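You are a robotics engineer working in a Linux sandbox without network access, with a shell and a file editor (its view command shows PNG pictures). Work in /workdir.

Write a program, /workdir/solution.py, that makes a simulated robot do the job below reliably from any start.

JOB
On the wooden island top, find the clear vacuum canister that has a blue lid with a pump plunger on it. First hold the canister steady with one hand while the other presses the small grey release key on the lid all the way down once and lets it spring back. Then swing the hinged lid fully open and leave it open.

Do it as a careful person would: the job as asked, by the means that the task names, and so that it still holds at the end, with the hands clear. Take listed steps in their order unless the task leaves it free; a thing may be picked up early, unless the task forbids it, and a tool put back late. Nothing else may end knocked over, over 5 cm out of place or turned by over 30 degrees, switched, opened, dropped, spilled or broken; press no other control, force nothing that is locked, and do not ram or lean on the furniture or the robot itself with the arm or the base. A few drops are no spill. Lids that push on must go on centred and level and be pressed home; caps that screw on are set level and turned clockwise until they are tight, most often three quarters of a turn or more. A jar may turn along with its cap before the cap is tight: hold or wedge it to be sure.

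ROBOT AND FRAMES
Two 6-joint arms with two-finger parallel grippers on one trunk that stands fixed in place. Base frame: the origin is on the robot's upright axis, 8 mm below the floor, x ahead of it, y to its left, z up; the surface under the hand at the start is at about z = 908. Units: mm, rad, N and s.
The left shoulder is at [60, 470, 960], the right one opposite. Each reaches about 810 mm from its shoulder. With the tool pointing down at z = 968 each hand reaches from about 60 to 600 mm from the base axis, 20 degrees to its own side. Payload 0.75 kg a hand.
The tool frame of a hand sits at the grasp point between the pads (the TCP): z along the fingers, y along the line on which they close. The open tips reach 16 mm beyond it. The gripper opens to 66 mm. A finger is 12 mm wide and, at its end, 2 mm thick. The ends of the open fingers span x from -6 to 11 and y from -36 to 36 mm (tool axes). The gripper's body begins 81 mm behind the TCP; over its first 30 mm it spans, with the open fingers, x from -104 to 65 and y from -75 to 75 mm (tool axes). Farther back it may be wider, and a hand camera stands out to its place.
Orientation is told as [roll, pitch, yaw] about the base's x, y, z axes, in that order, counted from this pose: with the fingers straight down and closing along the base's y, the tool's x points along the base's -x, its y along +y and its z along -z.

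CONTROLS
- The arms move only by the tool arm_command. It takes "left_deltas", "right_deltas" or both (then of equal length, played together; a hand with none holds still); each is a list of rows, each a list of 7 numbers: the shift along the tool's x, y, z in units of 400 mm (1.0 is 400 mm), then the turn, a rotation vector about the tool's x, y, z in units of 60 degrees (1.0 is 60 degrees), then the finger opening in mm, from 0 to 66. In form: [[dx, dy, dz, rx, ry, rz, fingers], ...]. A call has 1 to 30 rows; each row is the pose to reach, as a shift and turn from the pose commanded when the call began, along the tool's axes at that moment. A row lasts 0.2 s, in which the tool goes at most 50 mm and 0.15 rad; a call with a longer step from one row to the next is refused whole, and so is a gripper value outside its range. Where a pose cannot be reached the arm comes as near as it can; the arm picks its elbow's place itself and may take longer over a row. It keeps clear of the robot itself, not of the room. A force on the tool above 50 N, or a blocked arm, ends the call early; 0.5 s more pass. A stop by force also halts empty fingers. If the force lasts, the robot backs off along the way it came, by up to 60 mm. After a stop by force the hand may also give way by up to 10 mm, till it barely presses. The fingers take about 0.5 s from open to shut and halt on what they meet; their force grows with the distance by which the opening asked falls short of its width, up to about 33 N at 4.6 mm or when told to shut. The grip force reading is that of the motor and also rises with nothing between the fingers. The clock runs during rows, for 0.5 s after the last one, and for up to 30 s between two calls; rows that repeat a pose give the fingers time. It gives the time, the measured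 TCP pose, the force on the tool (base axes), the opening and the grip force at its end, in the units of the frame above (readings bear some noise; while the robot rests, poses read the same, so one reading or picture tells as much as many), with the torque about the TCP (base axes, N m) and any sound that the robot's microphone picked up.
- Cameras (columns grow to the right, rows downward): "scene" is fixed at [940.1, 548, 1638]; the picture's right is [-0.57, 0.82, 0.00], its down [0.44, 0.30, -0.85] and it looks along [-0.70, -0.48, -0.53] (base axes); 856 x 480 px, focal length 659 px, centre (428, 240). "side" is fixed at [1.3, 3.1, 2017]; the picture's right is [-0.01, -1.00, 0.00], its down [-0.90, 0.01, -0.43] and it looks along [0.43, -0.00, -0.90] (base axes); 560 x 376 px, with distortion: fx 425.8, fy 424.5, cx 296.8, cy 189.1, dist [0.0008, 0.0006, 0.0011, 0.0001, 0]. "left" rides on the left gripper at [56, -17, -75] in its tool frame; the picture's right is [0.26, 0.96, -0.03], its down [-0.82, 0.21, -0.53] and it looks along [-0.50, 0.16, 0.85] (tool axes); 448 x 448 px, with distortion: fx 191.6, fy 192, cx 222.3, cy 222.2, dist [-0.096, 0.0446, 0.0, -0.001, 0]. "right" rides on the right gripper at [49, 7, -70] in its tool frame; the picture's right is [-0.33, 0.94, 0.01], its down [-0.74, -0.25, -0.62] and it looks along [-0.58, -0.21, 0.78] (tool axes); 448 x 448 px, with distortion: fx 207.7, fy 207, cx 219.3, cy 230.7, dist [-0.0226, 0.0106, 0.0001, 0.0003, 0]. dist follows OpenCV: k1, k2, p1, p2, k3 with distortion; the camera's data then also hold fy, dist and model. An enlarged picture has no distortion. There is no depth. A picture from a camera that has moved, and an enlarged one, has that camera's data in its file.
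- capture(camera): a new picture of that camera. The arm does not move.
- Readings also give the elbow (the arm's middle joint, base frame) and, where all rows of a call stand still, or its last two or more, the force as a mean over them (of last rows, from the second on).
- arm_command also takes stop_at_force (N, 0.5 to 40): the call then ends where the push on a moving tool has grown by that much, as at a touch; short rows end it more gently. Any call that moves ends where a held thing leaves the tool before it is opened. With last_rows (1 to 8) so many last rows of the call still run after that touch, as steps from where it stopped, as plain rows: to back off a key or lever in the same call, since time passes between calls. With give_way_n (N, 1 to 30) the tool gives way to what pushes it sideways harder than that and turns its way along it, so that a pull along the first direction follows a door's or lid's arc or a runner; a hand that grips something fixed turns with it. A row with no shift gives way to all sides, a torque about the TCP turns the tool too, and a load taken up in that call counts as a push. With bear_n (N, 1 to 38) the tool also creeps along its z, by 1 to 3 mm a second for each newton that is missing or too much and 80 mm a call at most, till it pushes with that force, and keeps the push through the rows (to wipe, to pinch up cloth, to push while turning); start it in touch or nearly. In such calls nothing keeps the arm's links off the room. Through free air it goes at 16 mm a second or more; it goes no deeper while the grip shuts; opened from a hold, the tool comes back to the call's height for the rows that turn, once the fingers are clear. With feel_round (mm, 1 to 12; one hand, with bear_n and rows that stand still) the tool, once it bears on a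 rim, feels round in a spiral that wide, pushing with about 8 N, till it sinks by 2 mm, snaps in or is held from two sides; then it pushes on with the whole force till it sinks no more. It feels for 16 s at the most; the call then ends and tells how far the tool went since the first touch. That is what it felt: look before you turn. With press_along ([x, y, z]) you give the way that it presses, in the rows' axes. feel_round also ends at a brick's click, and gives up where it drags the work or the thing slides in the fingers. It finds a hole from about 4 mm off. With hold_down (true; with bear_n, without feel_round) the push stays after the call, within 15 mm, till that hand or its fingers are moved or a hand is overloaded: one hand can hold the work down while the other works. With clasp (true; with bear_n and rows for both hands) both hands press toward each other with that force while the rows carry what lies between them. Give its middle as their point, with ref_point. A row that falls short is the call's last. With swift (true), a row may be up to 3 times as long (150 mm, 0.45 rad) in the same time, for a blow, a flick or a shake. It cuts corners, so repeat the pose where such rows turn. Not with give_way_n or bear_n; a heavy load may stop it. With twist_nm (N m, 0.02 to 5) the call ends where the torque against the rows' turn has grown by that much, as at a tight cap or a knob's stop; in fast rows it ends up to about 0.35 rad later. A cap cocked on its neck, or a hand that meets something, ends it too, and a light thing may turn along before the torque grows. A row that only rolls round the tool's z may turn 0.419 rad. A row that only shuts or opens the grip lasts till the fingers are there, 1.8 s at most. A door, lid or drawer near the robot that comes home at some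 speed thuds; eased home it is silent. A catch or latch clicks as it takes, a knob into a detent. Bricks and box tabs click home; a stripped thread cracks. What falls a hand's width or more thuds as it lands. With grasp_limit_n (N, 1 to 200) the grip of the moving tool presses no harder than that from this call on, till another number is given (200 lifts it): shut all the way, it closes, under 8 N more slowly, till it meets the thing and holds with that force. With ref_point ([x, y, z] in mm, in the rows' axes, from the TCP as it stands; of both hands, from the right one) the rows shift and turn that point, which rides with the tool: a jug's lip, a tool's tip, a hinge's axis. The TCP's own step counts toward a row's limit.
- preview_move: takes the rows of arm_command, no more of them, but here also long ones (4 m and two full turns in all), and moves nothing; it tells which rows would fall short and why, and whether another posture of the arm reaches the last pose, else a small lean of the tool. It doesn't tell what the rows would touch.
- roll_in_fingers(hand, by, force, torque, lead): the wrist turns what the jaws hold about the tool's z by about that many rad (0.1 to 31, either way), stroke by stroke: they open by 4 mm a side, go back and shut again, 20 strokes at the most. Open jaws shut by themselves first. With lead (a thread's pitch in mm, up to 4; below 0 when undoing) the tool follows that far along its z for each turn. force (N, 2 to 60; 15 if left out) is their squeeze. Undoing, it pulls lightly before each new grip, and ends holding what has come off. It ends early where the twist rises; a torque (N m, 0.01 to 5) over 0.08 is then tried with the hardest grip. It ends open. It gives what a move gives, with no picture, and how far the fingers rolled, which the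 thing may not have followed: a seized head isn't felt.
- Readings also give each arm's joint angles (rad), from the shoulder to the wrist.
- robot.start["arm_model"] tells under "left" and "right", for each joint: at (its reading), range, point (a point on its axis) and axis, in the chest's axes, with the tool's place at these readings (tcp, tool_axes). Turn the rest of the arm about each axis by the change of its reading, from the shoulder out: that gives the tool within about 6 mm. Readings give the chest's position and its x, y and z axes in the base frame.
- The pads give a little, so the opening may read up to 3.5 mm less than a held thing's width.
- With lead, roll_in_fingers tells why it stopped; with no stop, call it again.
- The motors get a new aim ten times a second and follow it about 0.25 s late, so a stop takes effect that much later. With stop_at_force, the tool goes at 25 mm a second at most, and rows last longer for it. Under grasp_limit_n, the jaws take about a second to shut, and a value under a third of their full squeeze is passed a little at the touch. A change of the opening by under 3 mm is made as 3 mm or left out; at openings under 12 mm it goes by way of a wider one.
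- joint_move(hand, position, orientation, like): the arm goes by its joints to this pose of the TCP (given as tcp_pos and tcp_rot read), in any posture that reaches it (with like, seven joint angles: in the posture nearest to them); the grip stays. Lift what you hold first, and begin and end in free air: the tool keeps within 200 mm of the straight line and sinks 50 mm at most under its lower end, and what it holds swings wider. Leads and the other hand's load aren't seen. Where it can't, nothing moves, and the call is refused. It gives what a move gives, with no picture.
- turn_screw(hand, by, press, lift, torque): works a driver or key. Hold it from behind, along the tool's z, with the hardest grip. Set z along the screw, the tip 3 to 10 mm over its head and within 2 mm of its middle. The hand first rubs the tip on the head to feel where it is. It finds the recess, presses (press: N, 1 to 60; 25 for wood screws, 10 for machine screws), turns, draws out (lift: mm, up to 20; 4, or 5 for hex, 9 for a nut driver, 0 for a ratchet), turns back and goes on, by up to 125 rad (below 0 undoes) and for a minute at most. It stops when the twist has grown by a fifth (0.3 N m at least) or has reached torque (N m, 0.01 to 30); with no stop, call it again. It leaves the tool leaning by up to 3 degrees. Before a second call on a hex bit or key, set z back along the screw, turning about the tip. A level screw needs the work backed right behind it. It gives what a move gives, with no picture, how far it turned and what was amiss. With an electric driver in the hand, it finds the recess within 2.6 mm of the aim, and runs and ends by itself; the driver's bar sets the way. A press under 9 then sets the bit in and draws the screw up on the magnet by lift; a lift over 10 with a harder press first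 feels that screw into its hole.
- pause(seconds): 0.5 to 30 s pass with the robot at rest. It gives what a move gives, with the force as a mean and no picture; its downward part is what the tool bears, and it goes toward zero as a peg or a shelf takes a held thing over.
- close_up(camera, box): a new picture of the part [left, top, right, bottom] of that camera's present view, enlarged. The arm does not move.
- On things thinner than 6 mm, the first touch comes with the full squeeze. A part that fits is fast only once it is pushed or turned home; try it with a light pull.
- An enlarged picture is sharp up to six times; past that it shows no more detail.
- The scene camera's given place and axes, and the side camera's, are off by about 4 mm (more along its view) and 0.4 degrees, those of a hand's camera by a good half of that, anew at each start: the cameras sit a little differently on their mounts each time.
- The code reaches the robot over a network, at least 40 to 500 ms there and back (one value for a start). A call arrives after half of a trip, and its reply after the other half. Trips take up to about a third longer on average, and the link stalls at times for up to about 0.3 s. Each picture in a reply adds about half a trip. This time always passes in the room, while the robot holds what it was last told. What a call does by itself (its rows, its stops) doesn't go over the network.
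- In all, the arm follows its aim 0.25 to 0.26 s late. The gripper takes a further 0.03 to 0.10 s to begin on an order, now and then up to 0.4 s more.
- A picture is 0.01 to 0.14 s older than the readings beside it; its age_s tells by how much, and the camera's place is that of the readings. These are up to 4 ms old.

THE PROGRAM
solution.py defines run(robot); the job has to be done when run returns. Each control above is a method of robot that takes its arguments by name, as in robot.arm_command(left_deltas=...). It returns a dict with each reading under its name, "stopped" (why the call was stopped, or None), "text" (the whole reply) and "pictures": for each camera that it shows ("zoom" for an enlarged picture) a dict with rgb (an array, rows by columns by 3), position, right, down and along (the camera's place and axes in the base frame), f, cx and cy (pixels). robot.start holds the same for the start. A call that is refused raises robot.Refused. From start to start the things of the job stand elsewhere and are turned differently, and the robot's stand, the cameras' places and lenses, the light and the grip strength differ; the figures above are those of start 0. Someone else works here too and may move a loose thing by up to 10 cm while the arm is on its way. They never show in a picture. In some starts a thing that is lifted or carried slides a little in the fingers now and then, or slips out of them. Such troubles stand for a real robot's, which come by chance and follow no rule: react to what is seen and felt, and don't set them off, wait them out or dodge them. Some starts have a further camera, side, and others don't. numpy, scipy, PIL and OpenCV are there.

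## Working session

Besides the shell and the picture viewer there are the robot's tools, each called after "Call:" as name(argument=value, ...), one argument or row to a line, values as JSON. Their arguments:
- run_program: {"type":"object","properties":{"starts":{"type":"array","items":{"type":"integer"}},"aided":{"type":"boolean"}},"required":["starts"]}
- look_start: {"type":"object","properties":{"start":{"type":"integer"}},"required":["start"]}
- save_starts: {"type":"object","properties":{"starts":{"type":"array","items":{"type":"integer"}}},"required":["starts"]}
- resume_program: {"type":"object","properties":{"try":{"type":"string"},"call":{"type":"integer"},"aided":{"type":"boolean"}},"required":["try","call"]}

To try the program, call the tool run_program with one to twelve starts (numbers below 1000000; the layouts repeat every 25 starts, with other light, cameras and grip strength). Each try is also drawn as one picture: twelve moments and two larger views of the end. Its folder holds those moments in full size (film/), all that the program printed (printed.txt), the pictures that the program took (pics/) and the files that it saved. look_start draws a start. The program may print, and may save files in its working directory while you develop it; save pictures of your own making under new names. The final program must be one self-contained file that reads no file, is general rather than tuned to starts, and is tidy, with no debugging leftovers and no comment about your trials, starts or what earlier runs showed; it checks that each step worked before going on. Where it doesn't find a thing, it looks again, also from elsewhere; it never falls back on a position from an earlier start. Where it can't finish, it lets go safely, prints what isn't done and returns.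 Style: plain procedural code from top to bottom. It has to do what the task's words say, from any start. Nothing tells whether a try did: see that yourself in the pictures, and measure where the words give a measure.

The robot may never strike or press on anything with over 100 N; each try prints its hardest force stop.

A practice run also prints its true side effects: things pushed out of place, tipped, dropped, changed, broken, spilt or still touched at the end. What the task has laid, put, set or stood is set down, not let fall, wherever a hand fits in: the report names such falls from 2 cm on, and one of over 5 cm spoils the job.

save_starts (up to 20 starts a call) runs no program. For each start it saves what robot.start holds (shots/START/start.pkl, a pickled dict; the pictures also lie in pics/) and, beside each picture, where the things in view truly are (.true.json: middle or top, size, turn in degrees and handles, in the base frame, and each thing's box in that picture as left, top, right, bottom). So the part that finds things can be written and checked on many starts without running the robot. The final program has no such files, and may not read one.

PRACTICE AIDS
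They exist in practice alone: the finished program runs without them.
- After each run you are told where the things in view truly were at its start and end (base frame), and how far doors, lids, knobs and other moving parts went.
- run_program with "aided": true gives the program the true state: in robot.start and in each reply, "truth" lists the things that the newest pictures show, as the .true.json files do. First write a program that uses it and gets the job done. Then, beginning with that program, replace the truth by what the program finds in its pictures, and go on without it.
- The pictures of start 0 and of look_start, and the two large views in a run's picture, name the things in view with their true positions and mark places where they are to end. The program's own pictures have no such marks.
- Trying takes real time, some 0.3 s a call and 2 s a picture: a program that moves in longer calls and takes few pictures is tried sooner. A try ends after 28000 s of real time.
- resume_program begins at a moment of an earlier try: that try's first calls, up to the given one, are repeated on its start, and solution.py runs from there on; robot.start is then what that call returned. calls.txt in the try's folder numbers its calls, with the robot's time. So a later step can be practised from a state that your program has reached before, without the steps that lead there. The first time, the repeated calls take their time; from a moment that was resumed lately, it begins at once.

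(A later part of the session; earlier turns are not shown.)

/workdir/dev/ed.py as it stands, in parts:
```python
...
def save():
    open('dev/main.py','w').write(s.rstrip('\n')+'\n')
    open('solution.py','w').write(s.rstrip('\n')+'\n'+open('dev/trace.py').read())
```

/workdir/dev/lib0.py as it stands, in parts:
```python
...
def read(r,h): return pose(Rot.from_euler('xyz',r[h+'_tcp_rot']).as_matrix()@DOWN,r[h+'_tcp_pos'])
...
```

View /workdir/runs/049_start153/film.png

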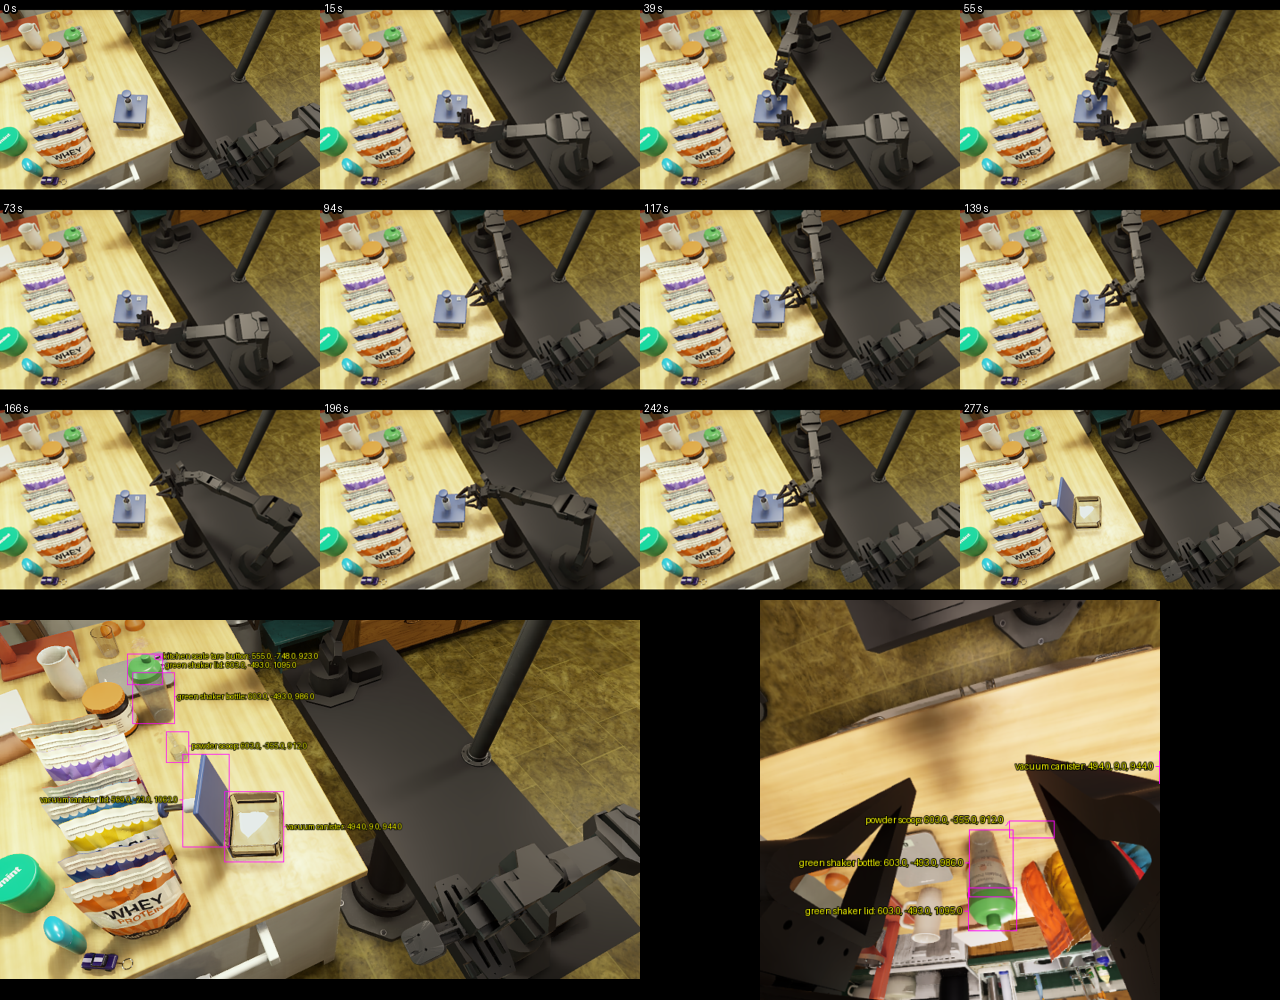

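View /workdir/runs/049_start168/film.png

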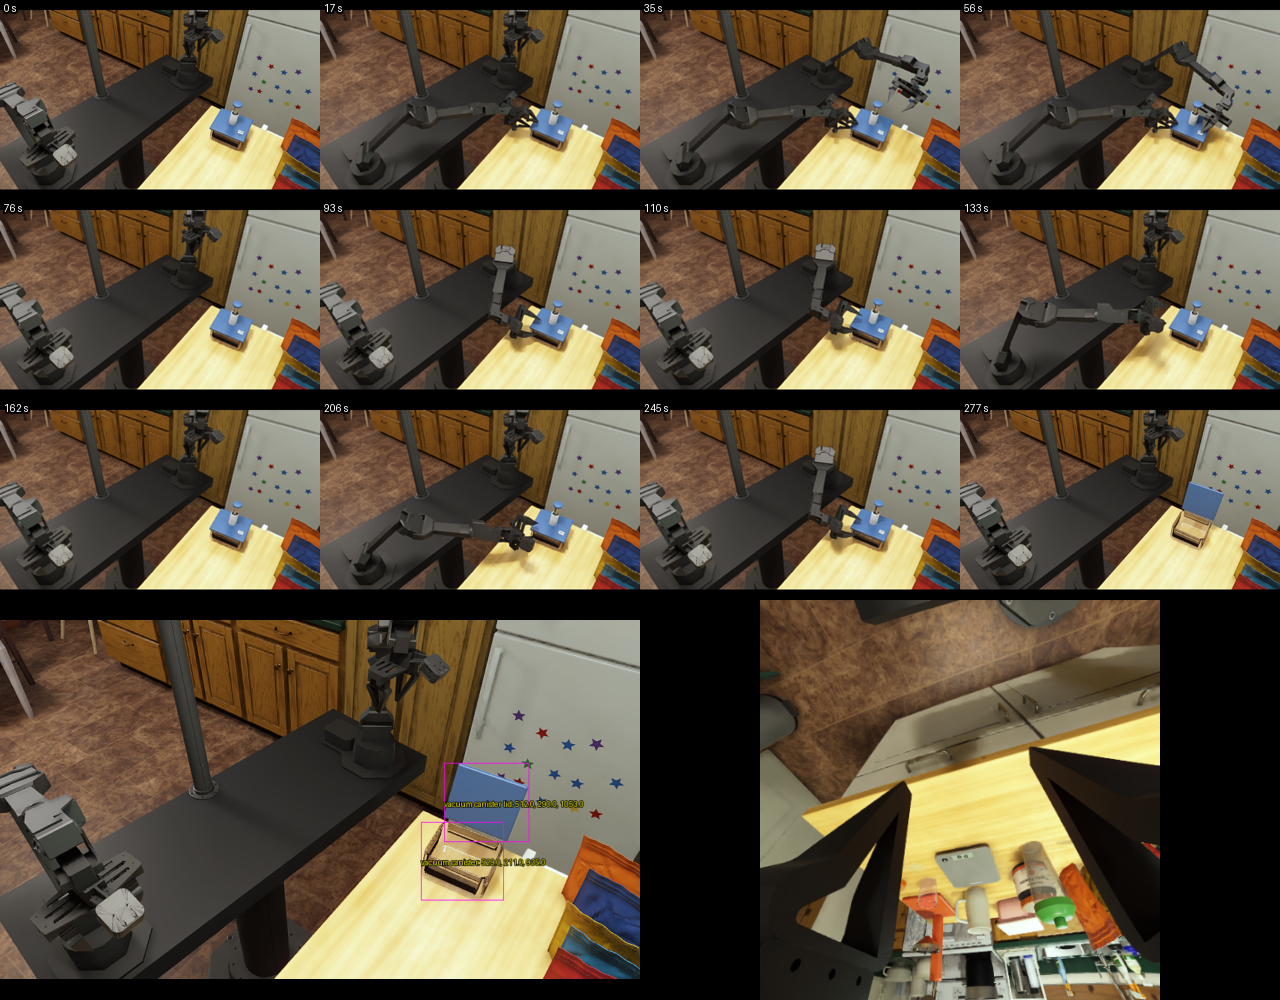

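Call:
run_program(
  starts=[152,155,156,158,159,160,164,167,170,171,172,173],
)

```text
start 152: the program ran to its end; ended at 262 s after 183 calls; force stops 0; side effects: none; picture: runs/050_start152/film.png
truly, at the start (base frame, mm): vacuum canister middle [516.0, 55.0, 938.0], turned -121.0 degrees; vacuum release key middle [456.0, 33.0, 993.0], slid to -0.0 (shut 0.0, open 3.0); vacuum canister lid middle [511.0, 58.0, 986.0], turned to -0.0 degrees (shut 0.0, open 100.0); green shaker lid middle [621.0, -321.0, 1090.0], turned -85.0 degrees; green shaker bottle middle [621.0, -321.0, 981.0], turned -85.0 degrees; kitchen scale tare button middle [598.0, -579.0, 917.0], slid to -0.0 (shut 0.0, open 2.0)
truly, at the end (base frame, mm): vacuum canister middle [518.0, 52.0, 938.0], turned -121.0 degrees; vacuum release key middle [574.0, -39.0, 1088.0], slid to -0.0 (shut 0.0, open 3.0); vacuum canister lid middle [589.0, 10.0, 1056.0], turned to 100.0 degrees (shut 0.0, open 100.0); green shaker lid middle [621.0, -321.0, 1090.0], turned -85.0 degrees; kitchen scale tare button middle [598.0, -579.0, 917.0], slid to -0.0 (shut 0.0, open 2.0); green shaker bottle middle [621.0, -321.0, 981.0], turned -85.0 degrees
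truly, parts that move: vacuum release key slides from 0 (shut) to 3 (open) mm: -0 at the start, -0 to 3 on the way, -0 at the end; vacuum canister lid turns from 0 (shut) to 100 (open) degrees: -0 at the start, -0 to 100 on the way, 100 at the end; kitchen scale tare button slides from 0 (shut) to 2 (open) mm: -0 at the start, -0 to -0 on the way, -0 at the end; vacuum pump plunger slides from 0 (shut) to 40 (open) mm: -0 at the start, -0 to 0.2 on the way, 0.2 at the end; island left drawer slides from 0 (shut) to 300 (open) mm: 0 at the start, 0 to 0 on the way, 0 at the end
The lid is still in its catch, so its lip gets a tap.
Done: the key was pressed and the lid stands open by 100 degrees.

start 155: the program ran to its end; ended at 249 s after 184 calls; force stops 0; side effects: none; picture: runs/050_start155/film.png
truly, at the start (base frame, mm): vacuum canister middle [501.0, 32.0, 933.0], turned -32.0 degrees; vacuum release key middle [523.0, -28.0, 988.0], slid to -0.0 (shut 0.0, open 3.0); vacuum canister lid middle [498.0, 27.0, 981.0], turned to -0.0 degrees (shut 0.0, open 100.0); green shaker lid middle [673.0, -454.0, 1085.0], turned -91.0 degrees; green shaker bottle middle [673.0, -454.0, 976.0], turned -91.0 degrees
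truly, at the end (base frame, mm): vacuum canister middle [497.0, 34.0, 933.0], turned -33.0 degrees; vacuum release key middle [590.0, 85.0, 1083.0], slid to -0.0 (shut 0.0, open 3.0); vacuum canister lid middle [542.0, 102.0, 1051.0], turned to 100.0 degrees (shut 0.0, open 100.0); green shaker lid middle [673.0, -454.0, 1085.0], turned -91.0 degrees; green shaker bottle middle [673.0, -454.0, 976.0], turned -91.0 degrees; vacuum pump plunger middle [595.0, 183.0, 1028.0], slid to -0.0 (shut 0.0, open 40.0)
truly, parts that move: vacuum release key slides from 0 (shut) to 3 (open) mm: -0 at the start, -0 to 3 on the way, -0 at the end; vacuum canister lid turns from 0 (shut) to 100 (open) degrees: -0 at the start, -0 to 100 on the way, 100 at the end; vacuum pump plunger slides from 0 (shut) to 40 (open) mm: -0 at the start, -0 to -0 on the way, -0 at the end; island left drawer slides from 0 (shut) to 300 (open) mm: 0 at the start, 0 to 0 on the way, 0 at the end
The lid is still in its catch, so its lip gets a tap.
Done: the key was pressed and the lid stands open by 99 degrees.

start 156: the program ran to its end; ended at 255 s after 187 calls; force stops 0; side effects: none; picture: runs/050_start156/film.png
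truly, at the start (base frame, mm): vacuum canister middle [466.0, 83.0, 931.0], turned -159.0 degrees; vacuum release key middle [405.0, 103.0, 986.0], slid to -0.0 (shut 0.0, open 3.0); vacuum canister lid middle [464.0, 89.0, 979.0], turned to -0.0 degrees (shut 0.0, open 100.0); green shaker lid middle [658.0, -333.0, 1083.0], turned -85.0 degrees; green shaker bottle middle [658.0, -333.0, 974.0], turned -85.0 degrees; vacuum pump plunger middle [466.0, 83.0, 1078.0], slid to -0.0 (shut 0.0, open 40.0); kitchen scale tare button middle [633.0, -591.0, 910.0], slid to -0.0 (shut 0.0, open 2.0)
truly, at the end (base frame, mm): vacuum canister middle [470.0, 75.0, 931.0], turned -158.0 degrees; vacuum release key middle [459.0, -31.0, 1081.0], slid to -0.0 (shut 0.0, open 3.0); vacuum canister lid middle [501.0, -1.0, 1049.0], turned to 100.0 degrees (shut 0.0, open 100.0); green shaker lid middle [658.0, -333.0, 1083.0], turned -85.0 degrees; green shaker bottle middle [658.0, -333.0, 974.0], turned -85.0 degrees; kitchen scale tare button middle [633.0, -591.0, 910.0], slid to -0.0 (shut 0.0, open 2.0)
truly, parts that move: vacuum release key slides from 0 (shut) to 3 (open) mm: -0 at the start, -0 to 3 on the way, -0 at the end; vacuum canister lid turns from 0 (shut) to 100 (open) degrees: -0 at the start, -0 to 100 on the way, 100 at the end; vacuum pump plunger slides from 0 (shut) to 40 (open) mm: -0 at the start, -0 to -0 on the way, -0 at the end; kitchen scale tare button slides from 0 (shut) to 2 (open) mm: -0 at the start, -0 to -0 on the way, -0 at the end; island left drawer slides from 0 (shut) to 300 (open) mm: 0 at the start, 0 to 0 on the way, 0 at the end
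The lid is still in its catch, so its lip gets a tap.
Done: the key was pressed and the lid stands open by 100 degrees.

start 158: the program ran to its end; ended at 159 s after 107 calls; force stops 0; side effects: none; picture: runs/050_start158/film.png
truly, at the start (base frame, mm): vacuum canister middle [474.0, -54.0, 933.0], turned 171.0 degrees; vacuum release key middle [431.0, -6.0, 988.0], slid to -0.0 (shut 0.0, open 3.0); vacuum canister lid middle [475.0, -48.0, 981.0], turned to -0.0 degrees (shut 0.0, open 100.0); green shaker lid middle [694.0, -409.0, 1084.0], turned -87.0 degrees; green shaker bottle middle [694.0, -409.0, 975.0], turned -87.0 degrees
truly, at the end (base frame, mm): vacuum canister middle [475.0, -54.0, 933.0], turned 170.0 degrees; vacuum release key middle [410.0, -139.0, 1083.0], slid to -0.0 (shut 0.0, open 3.0); vacuum canister lid middle [461.0, -135.0, 1050.0], turned to 100.0 degrees (shut 0.0, open 100.0); vacuum pump plunger middle [444.0, -230.0, 1027.0], slid to -0.0 (shut 0.0, open 40.0); green shaker lid middle [694.0, -409.0, 1084.0], turned -87.0 degrees; green shaker bottle middle [694.0, -409.0, 975.0], turned -87.0 degrees
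truly, parts that move: vacuum release key slides from 0 (shut) to 3 (open) mm: -0 at the start, -0 to 3 on the way, -0 at the end; vacuum canister lid turns from 0 (shut) to 100 (open) degrees: -0 at the start, -0 to 100 on the way, 100 at the end; vacuum pump plunger slides from 0 (shut) to 40 (open) mm: -0 at the start, -0 to -0 on the way, -0 at the end; island left drawer slides from 0 (shut) to 300 (open) mm: 0 at the start, 0 to 0 on the way, 0 at the end
Done: the key was pressed and the lid stands open by 100 degrees.

start 159: the program ran to its end; ended at 208 s after 177 calls; force stops 0; side effects: none; picture: runs/050_start159/film.png
truly, at the start (base frame, mm): vacuum canister middle [436.0, -33.0, 939.0], turned -29.0 degrees; vacuum release key middle [460.0, -92.0, 994.0], slid to -0.0 (shut 0.0, open 3.0); vacuum canister lid middle [433.0, -38.0, 987.0], turned to -0.0 degrees (shut 0.0, open 100.0); green shaker lid middle [692.0, -602.0, 1090.0], turned -88.0 degrees; green shaker bottle middle [692.0, -602.0, 981.0], turned -88.0 degrees
truly, at the end (base frame, mm): vacuum canister middle [437.0, -30.0, 939.0], turned -30.0 degrees; vacuum release key middle [528.0, 27.0, 1089.0], slid to -0.0 (shut 0.0, open 3.0); vacuum canister lid middle [478.0, 41.0, 1056.0], turned to 100.0 degrees (shut 0.0, open 100.0); green shaker lid middle [692.0, -602.0, 1090.0], turned -88.0 degrees; vacuum pump plunger middle [527.0, 124.0, 1033.0], slid to -0.0 (shut 0.0, open 40.0); green shaker bottle middle [692.0, -602.0, 981.0], turned -88.0 degrees
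truly, parts that move: vacuum release key slides from 0 (shut) to 3 (open) mm: -0 at the start, -0 to 3 on the way, -0 at the end; vacuum canister lid turns from 0 (shut) to 100 (open) degrees: -0 at the start, -0 to 100 on the way, 100 at the end; vacuum pump plunger slides from 0 (shut) to 40 (open) mm: -0 at the start, -0 to -0 on the way, -0 at the end; island left drawer slides from 0 (shut) to 300 (open) mm: 0 at the start, 0 to 0 on the way, 0 at the end
The lid is still in its catch, so its lip gets a tap.
Done: the key was pressed and the lid stands open by 100 degrees.

start 160: the program ran to its end; ended at 153 s after 102 calls; force stops 0; side effects: none; picture: runs/050_start160/film.png
truly, at the start (base frame, mm): vacuum canister middle [515.0, 23.0, 938.0], turned -161.0 degrees; vacuum release key middle [454.0, 44.0, 993.0], slid to -0.0 (shut 0.0, open 3.0); vacuum canister lid middle [513.0, 29.0, 986.0], turned to -0.0 degrees (shut 0.0, open 100.0); green shaker lid middle [564.0, -323.0, 1090.0], turned -96.0 degrees; kitchen scale tare button middle [491.0, -572.0, 917.0], slid to -0.0 (shut 0.0, open 2.0); green shaker bottle middle [564.0, -323.0, 981.0], turned -96.0 degrees; kitchen scale middle [583.0, -526.0, 907.0], turned -96.0 degrees; island right drawer middle [406.0, -522.0, 756.0], slid to 0.0 (shut 0.0, open 300.0); protein tub lid middle [692.0, -352.0, 1014.0], turned -96.0 degrees; juice glass middle [615.0, -695.0, 941.0], turned -96.0 degrees
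truly, at the end (base frame, mm): vacuum canister middle [516.0, 21.0, 938.0], turned -160.0 degrees; vacuum release key middle [501.0, -85.0, 1088.0], slid to -0.0 (shut 0.0, open 3.0); vacuum canister lid middle [544.0, -56.0, 1056.0], turned to 100.0 degrees (shut 0.0, open 100.0); green shaker lid middle [564.0, -323.0, 1090.0], turned -96.0 degrees; kitchen scale tare button middle [491.0, -572.0, 917.0], slid to -0.0 (shut 0.0, open 2.0); green shaker bottle middle [564.0, -323.0, 981.0], turned -96.0 degrees; kitchen scale middle [583.0, -526.0, 907.0], turned -96.0 degrees; island right drawer middle [406.0, -522.0, 756.0], slid to 0.0 (shut 0.0, open 300.0); protein tub lid middle [692.0, -352.0, 1014.0], turned -96.0 degrees; vacuum pump plunger middle [576.0, -147.0, 1033.0], slid to -0.0 (shut 0.0, open 40.0); juice glass middle [615.0, -695.0, 941.0], turned -96.0 degrees
truly, parts that move: vacuum release key slides from 0 (shut) to 3 (open) mm: -0 at the start, -0 to 3 on the way, -0 at the end; vacuum canister lid turns from 0 (shut) to 100 (open) degrees: -0 at the start, -0 to 100 on the way, 100 at the end; kitchen scale tare button slides from 0 (shut) to 2 (open) mm: -0 at the start, -0 to -0 on the way, -0 at the end; island right drawer slides from 0 (shut) to 300 (open) mm: 0 at the start, 0 to 0 on the way, 0 at the end; vacuum pump plunger slides from 0 (shut) to 40 (open) mm: -0 at the start, -0 to -0 on the way, -0 at the end; island left drawer slides from 0 (shut) to 300 (open) mm: 0 at the start, 0 to 0 on the way, 0 at the end
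Done: the key was pressed and the lid stands open by 100 degrees.

start 164: the program ran to its end; ended at 227 s after 204 calls; force stops 0; side effects: none; picture: runs/050_start164/film.png
truly, at the start (base frame, mm): vacuum canister middle [396.0, 74.0, 949.0], turned 46.0 degrees; vacuum release key middle [459.0, 82.0, 1004.0], slid to -0.0 (shut 0.0, open 3.0); vacuum canister lid middle [400.0, 69.0, 997.0], turned to -0.0 degrees (shut 0.0, open 100.0); green shaker lid middle [592.0, -493.0, 1101.0], turned -94.0 degrees; green shaker bottle middle [592.0, -493.0, 992.0], turned -94.0 degrees; powder scoop middle [600.0, -355.0, 917.0], turned -88.0 degrees; vacuum pump plunger middle [396.0, 74.0, 1097.0], slid to -0.0 (shut 0.0, open 40.0)
truly, at the end (base frame, mm): vacuum canister middle [383.0, 84.0, 949.0], turned 44.0 degrees; vacuum release key middle [352.0, 187.0, 1099.0], slid to -0.0 (shut 0.0, open 3.0); vacuum canister lid middle [325.0, 143.0, 1067.0], turned to 100.0 degrees (shut 0.0, open 100.0); vacuum pump plunger middle [258.0, 212.0, 1044.0], slid to -0.0 (shut 0.0, open 40.0); green shaker lid middle [592.0, -493.0, 1101.0], turned -94.0 degrees; green shaker bottle middle [592.0, -493.0, 992.0], turned -94.0 degrees; powder scoop middle [600.0, -355.0, 917.0], turned -88.0 degrees; protein tub lid middle [721.0, -517.0, 1025.0], turned -94.0 degrees
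truly, parts that move: vacuum release key slides from 0 (shut) to 3 (open) mm: -0 at the start, -0 to 3 on the way, -0 at the end; vacuum canister lid turns from 0 (shut) to 100 (open) degrees: -0 at the start, -0 to 100 on the way, 100 at the end; vacuum pump plunger slides from 0 (shut) to 40 (open) mm: -0 at the start, -0 to -0 on the way, -0 at the end; island left drawer slides from 0 (shut) to 300 (open) mm: 0 at the start, 0 to 0 on the way, 0 at the end
The lid is still in its catch, so its lip gets a tap.
Done: the key was pressed and the lid stands open by 100 degrees.

start 167: the program ran to its end; ended at 284 s after 222 calls; force stops 0; side effects: none; picture: runs/050_start167/film.png
truly, at the start (base frame, mm): vacuum canister middle [448.0, 14.0, 943.0], turned -5.0 degrees; vacuum release key middle [494.0, -31.0, 998.0], slid to -0.0 (shut 0.0, open 3.0); vacuum canister lid middle [447.0, 8.0, 991.0], turned to -0.0 degrees (shut 0.0, open 100.0); green shaker lid middle [605.0, -368.0, 1094.0], turned -83.0 degrees; green shaker bottle middle [605.0, -368.0, 985.0], turned -83.0 degrees; kitchen scale tare button middle [590.0, -626.0, 922.0], slid to -0.0 (shut 0.0, open 2.0)
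truly, at the end (base frame, mm): vacuum canister middle [447.0, 13.0, 943.0], turned -4.0 degrees; vacuum release key middle [504.0, 103.0, 1093.0], slid to -0.0 (shut 0.0, open 3.0); vacuum canister lid middle [453.0, 94.0, 1060.0], turned to 100.0 degrees (shut 0.0, open 100.0); green shaker lid middle [605.0, -368.0, 1094.0], turned -83.0 degrees; vacuum pump plunger middle [461.0, 191.0, 1037.0], slid to -0.0 (shut 0.0, open 40.0); green shaker bottle middle [605.0, -368.0, 985.0], turned -83.0 degrees; kitchen scale tare button middle [590.0, -626.0, 922.0], slid to -0.0 (shut 0.0, open 2.0)
truly, parts that move: vacuum release key slides from 0 (shut) to 3 (open) mm: -0 at the start, -0 to 3 on the way, -0 at the end; vacuum canister lid turns from 0 (shut) to 100 (open) degrees: -0 at the start, -0 to 100 on the way, 100 at the end; kitchen scale tare button slides from 0 (shut) to 2 (open) mm: -0 at the start, -0 to -0 on the way, -0 at the end; vacuum pump plunger slides from 0 (shut) to 40 (open) mm: -0 at the start, -0 to -0 on the way, -0 at the end; island left drawer slides from 0 (shut) to 300 (open) mm: 0 at the start, 0 to 0 on the way, 0 at the end
This step did not work: the right hand did not feel the lid where it should be
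The lid is still in its catch, so its lip gets a tap.
Done: the key was pressed and the lid stands open by 100 degrees.

start 170: the program ran to its end; ended at 230 s after 202 calls; force stops 0; side effects: none; picture: runs/050_start170/film.png
truly, at the start (base frame, mm): vacuum canister middle [460.0, -18.0, 939.0], turned -50.0 degrees; vacuum release key middle [461.0, -82.0, 994.0], slid to -0.0 (shut 0.0, open 3.0); vacuum canister lid middle [455.0, -22.0, 987.0], turned to -0.0 degrees (shut 0.0, open 100.0); green shaker lid middle [704.0, -455.0, 1091.0], turned -83.0 degrees; green shaker bottle middle [704.0, -455.0, 982.0], turned -83.0 degrees
truly, at the end (base frame, mm): vacuum canister middle [462.0, -18.0, 939.0], turned -50.0 degrees; vacuum release key middle [566.0, 4.0, 1089.0], slid to -0.0 (shut 0.0, open 3.0); vacuum canister lid middle [524.0, 34.0, 1057.0], turned to 100.0 degrees (shut 0.0, open 100.0); green shaker lid middle [704.0, -455.0, 1091.0], turned -83.0 degrees; green shaker bottle middle [704.0, -455.0, 982.0], turned -83.0 degrees
truly, parts that move: vacuum release key slides from 0 (shut) to 3 (open) mm: -0 at the start, -0 to 3 on the way, -0 at the end; vacuum canister lid turns from 0 (shut) to 100 (open) degrees: -0 at the start, -0 to 100 on the way, 100 at the end; vacuum pump plunger slides from 0 (shut) to 40 (open) mm: -0 at the start, -0 to -0 on the way, -0 at the end; island left drawer slides from 0 (shut) to 300 (open) mm: 0 at the start, 0 to 0 on the way, 0 at the end
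The lid is still in its catch, so its lip gets a tap.
Done: the key was pressed and the lid stands open by 100 degrees.

start 171: the program ran to its end; ended at 141 s after 112 calls; force stops 0; side effects: none; picture: runs/050_start171/film.png
truly, at the start (base frame, mm): vacuum canister middle [451.0, -51.0, 947.0], turned 21.0 degrees; vacuum release key middle [512.0, -70.0, 1002.0], slid to -0.0 (shut 0.0, open 3.0); vacuum canister lid middle [453.0, -57.0, 995.0], turned to -0.0 degrees (shut 0.0, open 100.0); green shaker lid middle [659.0, -653.0, 1099.0], turned -87.0 degrees; powder scoop middle [650.0, -514.0, 915.0], turned -82.0 degrees; green shaker bottle middle [659.0, -653.0, 990.0], turned -87.0 degrees
truly, at the end (base frame, mm): vacuum canister middle [451.0, -51.0, 947.0], turned 21.0 degrees; vacuum release key middle [464.0, 55.0, 1097.0], slid to -0.0 (shut 0.0, open 3.0); vacuum canister lid middle [422.0, 25.0, 1065.0], turned to 100.0 degrees (shut 0.0, open 100.0); vacuum pump plunger middle [387.0, 115.0, 1042.0], slid to -0.0 (shut 0.0, open 40.0); green shaker lid middle [659.0, -653.0, 1099.0], turned -87.0 degrees; powder scoop middle [650.0, -514.0, 915.0], turned -82.0 degrees; green shaker bottle middle [659.0, -653.0, 990.0], turned -87.0 degrees
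truly, parts that move: vacuum release key slides from 0 (shut) to 3 (open) mm: -0 at the start, -0 to 3 on the way, -0 at the end; vacuum canister lid turns from 0 (shut) to 100 (open) degrees: -0 at the start, -0 to 100 on the way, 100 at the end; vacuum pump plunger slides from 0 (shut) to 40 (open) mm: -0 at the start, -0 to -0 on the way, -0 at the end; island left drawer slides from 0 (shut) to 300 (open) mm: 0 at the start, 0 to 0 on the way, 0 at the end
Done: the key was pressed and the lid stands open by 100 degrees.

start 172: the program ran to its end; ended at 199 s after 178 calls; force stops 0; side effects: none; picture: runs/050_start172/film.png
truly, at the start (base frame, mm): vacuum canister middle [500.0, -73.0, 930.0], turned -139.0 degrees; vacuum release key middle [436.0, -75.0, 985.0], slid to -0.0 (shut 0.0, open 3.0); vacuum canister lid middle [496.0, -68.0, 978.0], turned to -0.0 degrees (shut 0.0, open 100.0); green shaker lid middle [671.0, -430.0, 1081.0], turned -89.0 degrees; green shaker bottle middle [671.0, -430.0, 972.0], turned -89.0 degrees
truly, at the end (base frame, mm): vacuum canister middle [498.0, -70.0, 930.0], turned -139.0 degrees; vacuum release key middle [522.0, -174.0, 1080.0], slid to -0.0 (shut 0.0, open 3.0); vacuum canister lid middle [552.0, -131.0, 1048.0], turned to 100.0 degrees (shut 0.0, open 100.0); green shaker lid middle [671.0, -430.0, 1081.0], turned -89.0 degrees; green shaker bottle middle [671.0, -430.0, 972.0], turned -89.0 degrees; vacuum pump plunger middle [615.0, -204.0, 1024.0], slid to -0.0 (shut 0.0, open 40.0)
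truly, parts that move: vacuum release key slides from 0 (shut) to 3 (open) mm: -0 at the start, -0 to 3 on the way, -0 at the end; vacuum canister lid turns from 0 (shut) to 100 (open) degrees: -0 at the start, -0 to 100 on the way, 100 at the end; vacuum pump plunger slides from 0 (shut) to 40 (open) mm: -0 at the start, -0 to -0 on the way, -0 at the end; island left drawer slides from 0 (shut) to 300 (open) mm: 0 at the start, 0 to 0 on the way, 0 at the end
The lid is still in its catch, so its lip gets a tap.
Done: the key was pressed and the lid stands open by 100 degrees.

start 173: the program ran to its end; ended at 217 s after 183 calls; force stops 0; side effects: none; picture: runs/050_start173/film.png
truly, at the start (base frame, mm): vacuum canister middle [523.0, 35.0, 950.0], turned -159.0 degrees; vacuum release key middle [462.0, 54.0, 1005.0], slid to -0.0 (shut 0.0, open 3.0); vacuum canister lid middle [521.0, 41.0, 998.0], turned to -0.0 degrees (shut 0.0, open 100.0); green shaker lid middle [682.0, -401.0, 1101.0], turned -86.0 degrees; green shaker bottle middle [682.0, -401.0, 992.0], turned -86.0 degrees
truly, at the end (base frame, mm): vacuum canister middle [527.0, 32.0, 950.0], turned -159.0 degrees; vacuum release key middle [513.0, -74.0, 1100.0], slid to -0.0 (shut 0.0, open 3.0); vacuum canister lid middle [556.0, -45.0, 1067.0], turned to 100.0 degrees (shut 0.0, open 100.0); green shaker lid middle [682.0, -401.0, 1101.0], turned -86.0 degrees; green shaker bottle middle [682.0, -401.0, 992.0], turned -86.0 degrees
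truly, parts that move: vacuum release key slides from 0 (shut) to 3 (open) mm: -0 at the start, -0 to 3 on the way, -0 at the end; vacuum canister lid turns from 0 (shut) to 100 (open) degrees: -0 at the start, -0 to 100 on the way, 100 at the end; vacuum pump plunger slides from 0 (shut) to 40 (open) mm: -0 at the start, -0 to -0 on the way, -0 at the end; island left drawer slides from 0 (shut) to 300 (open) mm: 0 at the start, 0 to 0 on the way, 0 at the end
The lid is still in its catch, so its lip gets a tap.
Done: the key was pressed and the lid stands open by 100 degrees.
```

```bash
cd /workdir && ls runs/050_start167 runs/050_start167/pics | head -60; sed -n 1,95p runs/050_start167/calls.txt | cut -c1-170
```

```text
runs/050_start167:
calls.txt
film
film.png
pics
printed.txt
solution.py

runs/050_start167/pics:
000_left.json
000_left.png
000_right.json
000_right.png
000_scene.json
000_scene.png
000_side.json
000_side.png
001_scene.json
001_scene.png
002_zoom.json
002_zoom.png
003_side.json
003_side.png
004_zoom.json
004_zoom.png
005_zoom.json
005_zoom.png
006_zoom.json
006_zoom.png
010_left.json
010_left.png
013_left.json
013_left.png
030_right.json
030_right.png
033_right.json
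033_right.png
058_zoom.json
058_zoom.png
059_zoom.json
059_zoom.png
064_left.json
064_left.png
068_left.json
068_left.png
086_right.json
086_right.png
088_right.json
088_right.png
120_zoom.json
120_zoom.png
121_zoom.json
121_zoom.png
124_right.json
124_right.png
128_right.json
128_right.png
176_zoom.json
176_zoom.png
177_zoom.json
1 0.1 s capture
2 0.5 s close_up
3 0.9 s capture
4 1.3 s close_up
5 1.7 s close_up
6 2.0 s close_up
7 8.5 s arm_command
8 9.4 s arm_command
9 9.7 s capture
10 12.5 s arm_command
11 13.5 s arm_command
12 13.7 s capture
13 14.7 s arm_command
14 15.7 s arm_command
15 16.8 s arm_command
16 17.7 s arm_command
17 18.6 s arm_command
18 19.5 s arm_command
19 20.5 s arm_command
20 21.4 s arm_command
21 22.3 s arm_command
22 25.2 s arm_command
23 30.6 s arm_command
24 31.5 s arm_command
25 31.7 s capture
26 34.4 s arm_command
27 35.3 s arm_command
28 35.5 s capture
29 36.6 s arm_command
30 37.5 s arm_command
31 38.5 s arm_command
32 39.4 s arm_command
33 40.3 s arm_command
34 41.2 s arm_command
35 42.1 s arm_command
36 43.0 s arm_command
37 44.0 s arm_command
38 45.1 s arm_command
39 46.0 s arm_command
40 46.9 s arm_command
41 47.8 s arm_command
42 49.8 s arm_command
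43 55.1 s arm_command
44 57.0 s arm_command
45 58.5 s arm_command
46 60.4 s arm_command
47 65.0 s arm_command
48 65.2 s close_up
49 65.6 s close_up
50 72.6 s arm_command
51 73.7 s arm_command
52 73.9 s capture
53 77.0 s arm_command
54 77.9 s arm_command
55 78.2 s capture
56 79.2 s arm_command
57 80.1 s arm_command
58 81.2 s arm_command
59 82.4 s arm_command
60 83.3 s arm_command
61 84.2 s arm_command
62 85.1 s arm_command
63 86.1 s arm_command
64 87.0 s arm_command
65 87.9 s arm_command
66 88.8 s arm_command
67 91.8 s arm_command
68 96.1 s arm_command
69 97.0 s arm_command
70 97.2 s capture
71 100.1 s arm_command
72 100.3 s capture
73 101.4 s arm_command
74 102.4 s arm_command
75 103.3 s arm_command
76 104.3 s arm_command
77 105.2 s arm_command
78 106.2 s arm_command
79 107.2 s arm_command
80 108.1 s arm_command
81 109.0 s arm_command
82 110.0 s arm_command
83 110.9 s arm_command
84 111.8 s arm_command
85 112.7 s arm_command
86 113.6 s arm_command
87 114.5 s arm_command
88 115.5 s arm_command
89 116.4 s arm_command
90 118.3 s arm_command
91 120.1 s arm_command
92 122.0 s arm_command
93 126.3 s arm_command
94 128.0 s arm_command
95 129.7 s arm_command
```

View /workdir/runs/050_start167/film.png

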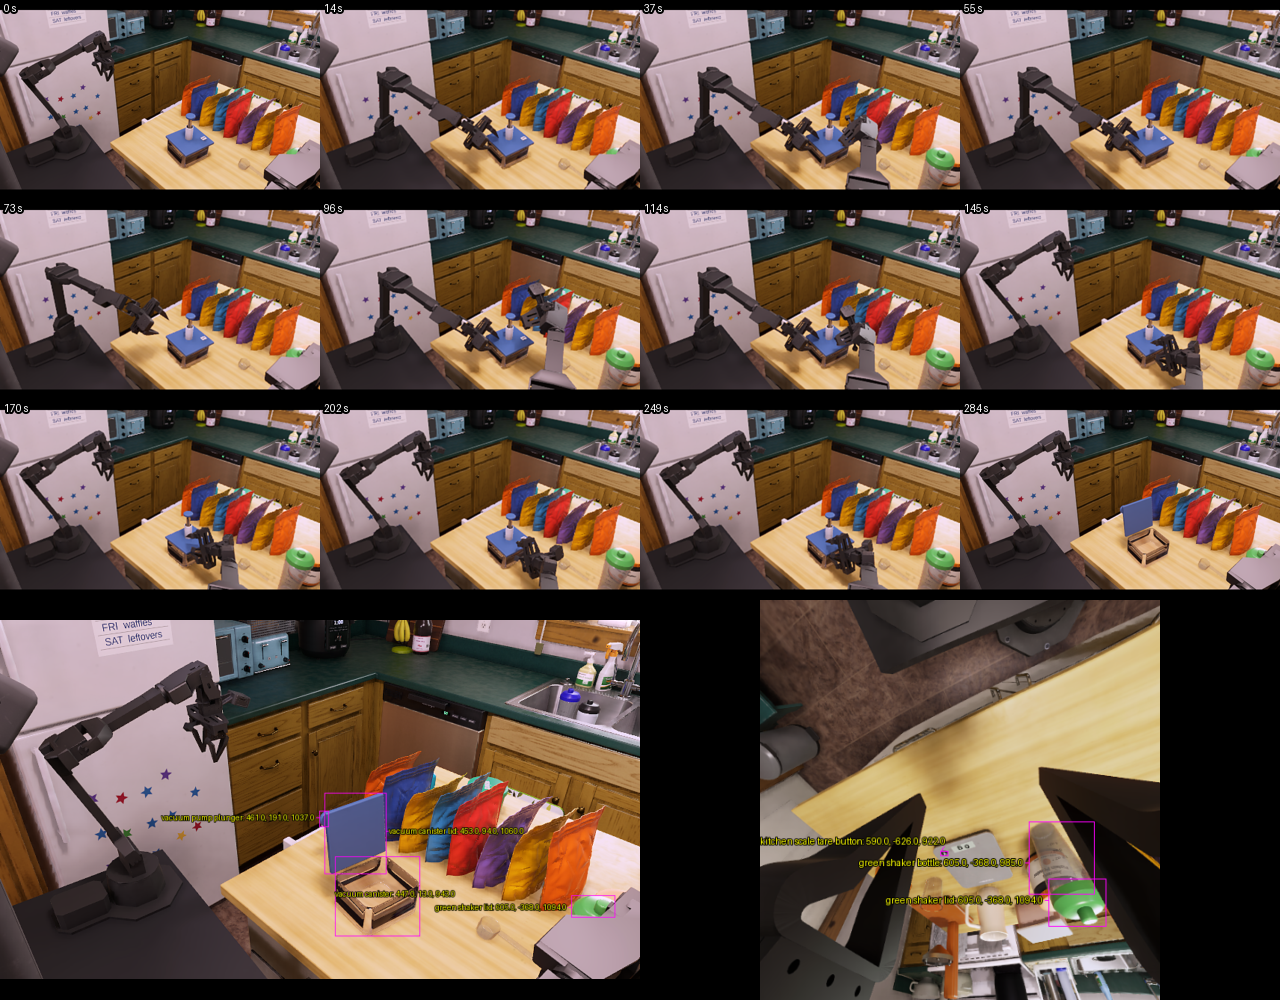

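```bash
cd /workdir && cat dev/ed.py; cat > solution.py <<'E'
def run(robot):
    s = robot.start
    print('clock', s['clock'], 'heard', s.get('heard'), 'F', s['right_ft_force'], 'pos', s['right_tcp_pos'], s['right_tcp_rot'])
    for cam in ('scene', 'side', 'right', 'left'):
        r = robot.capture(camera=cam)
        for t in r.get('truth') or []:
            if 'key' in str(t.get('name', t)):
                print(cam, t)
    robot.close_up(camera='scene', box=[470, 330, 610, 410])
E
```

```text
import re
s=open('dev/main.py').read()
def put(name,new):
    global s
    m=re.search(r'^def '+name+r'\(.*?(?=^def |^# -----|\Z)',s,re.S|re.M); s=s[:m.start()]+(new.strip('\n')+'\n\n\n' if new else '')+s[m.end():]
def rep(a,b):
    global s
    assert s.count(a)==1,(s.count(a),a)
    s=s.replace(a,b)
def save():
    open('dev/main.py','w').write(s.rstrip('\n')+'\n')
    open('solution.py','w').write(s.rstrip('\n')+'\n'+open('dev/trace.py').read())
```

Call:
resume_program(
  try="runs/050_start167",
  call=41,
  aided=true,
)

```text
start 167: the program ran to its end; ended at 50 s after 5 calls; force stops 0; side effects: vacuum box is still touched; vacuum box lid is still touched; vacuum box release is still touched; vacuum box lid was not taken as far as it goes; picture: runs/051_start167/film.png
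truly, at the start (base frame, mm): vacuum canister middle [448.0, 14.0, 943.0], turned -5.0 degrees; vacuum release key middle [494.0, -31.0, 998.0], slid to -0.0 (shut 0.0, open 3.0); vacuum canister lid middle [447.0, 8.0, 991.0], turned to -0.0 degrees (shut 0.0, open 100.0); green shaker lid middle [605.0, -368.0, 1094.0], turned -83.0 degrees; green shaker bottle middle [605.0, -368.0, 985.0], turned -83.0 degrees; kitchen scale tare button middle [590.0, -626.0, 922.0], slid to -0.0 (shut 0.0, open 2.0)
truly, at the end (base frame, mm): vacuum canister middle [448.0, 14.0, 943.0], turned -5.0 degrees; vacuum release key middle [495.0, -30.0, 996.0], slid to 1.9 (shut 0.0, open 3.0); vacuum canister lid middle [448.0, 8.0, 991.0], turned to -0.0 degrees (shut 0.0, open 100.0); vacuum pump plunger middle [448.0, 14.0, 1090.0], slid to -0.0 (shut 0.0, open 40.0); powder scoop middle [587.0, -230.0, 911.0], turned -78.0 degrees; island left drawer middle [428.0, -22.0, 760.0], slid to 0.0 (shut 0.0, open 300.0); daily greens pouch middle [750.0, -13.0, 1007.0], turned 179.0 degrees; vanilla protein pouch middle [747.0, 53.0, 1009.0], turned 179.0 degrees; peach electrolytes pouch middle [721.0, 115.0, 1002.0], turned 179.0 degrees; cocoa protein pouch middle [763.0, -87.0, 1008.0], turned 179.0 degrees; coffee protein pouch middle [781.0, -150.0, 1003.0], turned 179.0 degrees; berry collagen pouch middle [719.0, 189.0, 1005.0], turned -179.0 degrees; green shaker bottle middle [605.0, -368.0, 985.0], turned -83.0 degrees; green shaker lid middle [605.0, -368.0, 1094.0], turned -83.0 degrees; whey protein pouch middle [708.0, 255.0, 1005.0], turned -175.0 degrees; creatine powder pouch middle [820.0, -220.0, 1008.0], turned 179.0 degrees
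truly, parts that move: vacuum release key slides from 0 (shut) to 3 (open) mm: -0 at the start, -0 to 1.9 on the way, 1.9 at the end; vacuum canister lid turns from 0 (shut) to 100 (open) degrees: -0 at the start, -0 to -0 on the way, -0 at the end; kitchen scale tare button slides from 0 (shut) to 2 (open) mm: -0 at the start, -0 to -0 on the way, -0 at the end; vacuum pump plunger slides from 0 (shut) to 40 (open) mm: -0 at the start, -0 to -0 on the way, -0 at the end; island left drawer slides from 0 (shut) to 300 (open) mm: 0 at the start, 0 to 0 on the way, 0 at the end
clock 47.8 heard None F [8.9, 6.8, 12.6] pos [491.4, -39.9, 1005.4] [0.482, 0.635, -1.166]
scene {'name': 'vacuum release key', 'centre': [495.0, -30.0, 996.0], 'handles': [[495.0, -30.0, 998.0]], 'moves': 'slides', 'axis': [0.0, 0.0, -1.0], 'now': 1.9, 'shut_open': [0.0, 3.0]}
side {'name': 'vacuum release key', 'centre': [495.0, -30.0, 996.0], 'handles': [[495.0, -30.0, 998.0]], 'moves': 'slides', 'axis': [0.0, 0.0, -1.0], 'now': 1.9, 'shut_open': [0.0, 3.0]}
right {'name': 'vacuum release key', 'centre': [495.0, -30.0, 996.0], 'handles': [[495.0, -30.0, 998.0]], 'moves': 'slides', 'axis': [0.0, 0.0, -1.0], 'now': 1.9, 'shut_open': [0.0, 3.0]}
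left {'name': 'vacuum release key', 'centre': [495.0, -30.0, 996.0], 'handles': [[495.0, -30.0, 998.0]], 'moves': 'slides', 'axis': [0.0, 0.0, -1.0], 'now': 1.9, 'shut_open': [0.0, 3.0]}
```

```bash
cd /workdir && cat dev/trace.py; cat dev/pre.py; python - <<'E'
exec(open('dev/ed.py').read())
save()
E
```

```text
# ---- development tracing
import pickle, sys
np.set_printoptions(suppress=True, linewidth=250)
_L = []; _V = []; _S = {}
def _log(*a): _L.append(' '.join(map(str, a)))
_send = send
def send(rig, hand, steps, **o):
    try: return _send(rig, hand, steps, **o)
    finally:
        r = rig['now']; t = {x['name']: x for x in r.get('truth') or []}; c = t.get('vacuum canister', {})
        f = sys._getframe(1); names = []
        while f and f.f_code.co_name != 'run': names.append(f.f_code.co_name); f = f.f_back
        tips = ''
        if t: _S['true'] = ('true', t.get('vacuum canister lid', {}).get('now'), c.get('centre'), c.get('yaw'), c.get('tilt'))
        if 'can' in _S:
            w = r[hand + '_opening'] / 2
            P = apply(inv(_S['can']) @ actual(rig, hand), [[TIP_X, w, 16], [TIP_X, -w, 16]]); P = P[np.argsort(P[:, 2])]
            tips = ' '.join(str(np.round(p, 1)) for p in (P if w > 2 else P[:1]))
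        ex = {k: r[k] for k in r if not any(s in k for s in ('tcp_', 'ft_force', 'mean force', 'gripper_force', 'torque', 'opening', 'joint', 'elbow', 'chest', 'clock', 'text', 'truth', 'pictures')) and r[k]}
        _log(r['clock'], hand[0], '<'.join(n[:6] for n in [n for n in names if n not in ('follow', 'move_by', 'g')][:2]), len(steps), tips, 'F', np.round(r[hand + '_ft_force']).astype(int), 'op', r[hand + '_opening'], r[hand + '_gripper_force'],
             *(['key', t.get('vacuum release key', {}).get('now'), 'lid', t.get('vacuum canister lid', {}).get('now'), c.get('centre'), c.get('yaw'), c.get('tilt'), 'PLUNGER' * (t.get('vacuum pump plunger', {}).get('now', 0) > 0.3)] if t else []), ex or '')
_fit = fit_lid
def fit_lid(view, guess, centre, spread):
    out = _fit(view, guess, centre, spread)
    if _V and _V[-1]['id'] is view:
        if out[1] > _V[-1]['score']: _V[-1].update(lid=out[0], score=out[1], guess=guess, centre=centre)
    else:
        if _V: _V[-1]['id'] = None
        _V.append(dict(id=view, view={k: v for k, v in view.items() if k not in ('tint', 'hue')}, lid=out[0], score=out[1], guess=guess, centre=centre, spread=spread, line=len(_L)))
    return out
_sight = sight
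def sight(rig, hand, lid, *a):
    try: return _sight(rig, hand, lid, *a)
    finally:
        E = rig['error'][hand]
        _log('  sight', hand, len(_V) - 1, round(_V[-1]['score'], 2), 'E', np.round(reading(rig, hand)[:3, :3] @ E[:3, 3], 1), np.round(turn_between(np.eye(4), E), 1))
def _wrap(name):
    f = globals()[name]
    def g(*a, **k):
        out = f(*a, **k)
        show = lambda o: (np.round(o[:3, 3], 1), round(float(np.degrees(np.arctan2(o[1, 0], o[0, 0]))), 1)) if getattr(o, 'shape', 0) == (4, 4) else round(float(o), 2) if isinstance(o, float) else o
        _log('##', name, [show(o) for o in out] if isinstance(out, tuple) else show(out), [round(float(v['score']), 2) for v in _V[-2:]], _S.get('true', ''))
        if name.startswith('plan'): _S['can'] = a[1]
        return out
    globals()[name] = g
for _n in ('spot', 'plan_release', 'plan_tap', 'plan_lift', 'measure_lid', 'weigh_lip'): _wrap(_n)
_run = run
def run(robot):
    if 'scene' not in robot.start['pictures'] or 'left' not in robot.start['pictures']:
        for c in ('scene', 'side', 'left', 'right'): robot.start['pictures'].update(robot.capture(camera=c)['pictures'])
    robot.start.setdefault('arm_model', {'left': {'point': [0, [60, 470, 0]]}, 'right': {'point': [0, [60, -470, 0]]}})
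    try: _run(robot)
    finally:
        open('trace.txt', 'w').write('\n'.join(_L) + '\n')
        if _V: _V[-1]['id'] = None
        pickle.dump(_V, open('fits.pkl', 'wb'))


def resume(robot):
    np.set_printoptions(suppress=True, precision=1, linewidth=200)
    for c in ('scene', 'side', 'left', 'right'): robot.start['pictures'].update(robot.capture(camera=c)['pictures'])
    robot.start.setdefault('arm_model', {'left': {'point': [0, [60, 470, 0]]}, 'right': {'point': [0, [60, -470, 0]]}})
    return set_up(robot)
def truth(rig): return {x['name']: x for x in rig['now'].get('truth') or []}
```

Call:
run_program(
  starts=[167],
  aided=true,
)

```text
start 167: the program ran to its end; ended at 227 s after 181 calls; force stops 0; side effects: none; picture: runs/052_start167/film.png
truly, at the start (base frame, mm): vacuum canister middle [448.0, 14.0, 943.0], turned -5.0 degrees; vacuum release key middle [494.0, -31.0, 998.0], slid to -0.0 (shut 0.0, open 3.0); vacuum canister lid middle [447.0, 8.0, 991.0], turned to -0.0 degrees (shut 0.0, open 100.0); green shaker lid middle [605.0, -368.0, 1094.0], turned -83.0 degrees; green shaker bottle middle [605.0, -368.0, 985.0], turned -83.0 degrees; kitchen scale tare button middle [590.0, -626.0, 922.0], slid to -0.0 (shut 0.0, open 2.0)
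truly, at the end (base frame, mm): vacuum canister middle [448.0, 12.0, 943.0], turned -4.0 degrees; vacuum release key middle [504.0, 103.0, 1093.0], slid to -0.0 (shut 0.0, open 3.0); vacuum canister lid middle [453.0, 93.0, 1060.0], turned to 100.0 degrees (shut 0.0, open 100.0); green shaker lid middle [605.0, -368.0, 1094.0], turned -83.0 degrees; vacuum pump plunger middle [459.0, 190.0, 1037.0], slid to -0.0 (shut 0.0, open 40.0); green shaker bottle middle [605.0, -368.0, 985.0], turned -83.0 degrees; kitchen scale tare button middle [590.0, -626.0, 922.0], slid to -0.0 (shut 0.0, open 2.0)
truly, parts that move: vacuum release key slides from 0 (shut) to 3 (open) mm: -0 at the start, -0 to 3 on the way, -0 at the end; vacuum canister lid turns from 0 (shut) to 100 (open) degrees: -0 at the start, -0 to 100 on the way, 100 at the end; kitchen scale tare button slides from 0 (shut) to 2 (open) mm: -0 at the start, -0 to -0 on the way, -0 at the end; vacuum pump plunger slides from 0 (shut) to 40 (open) mm: -0 at the start, -0 to -0 on the way, -0 at the end; island left drawer slides from 0 (shut) to 300 (open) mm: 0 at the start, 0 to 0 on the way, 0 at the end
The lid is still in its catch, so its lip gets a tap.
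Done: the key was pressed and the lid stands open by 100 degrees.
```

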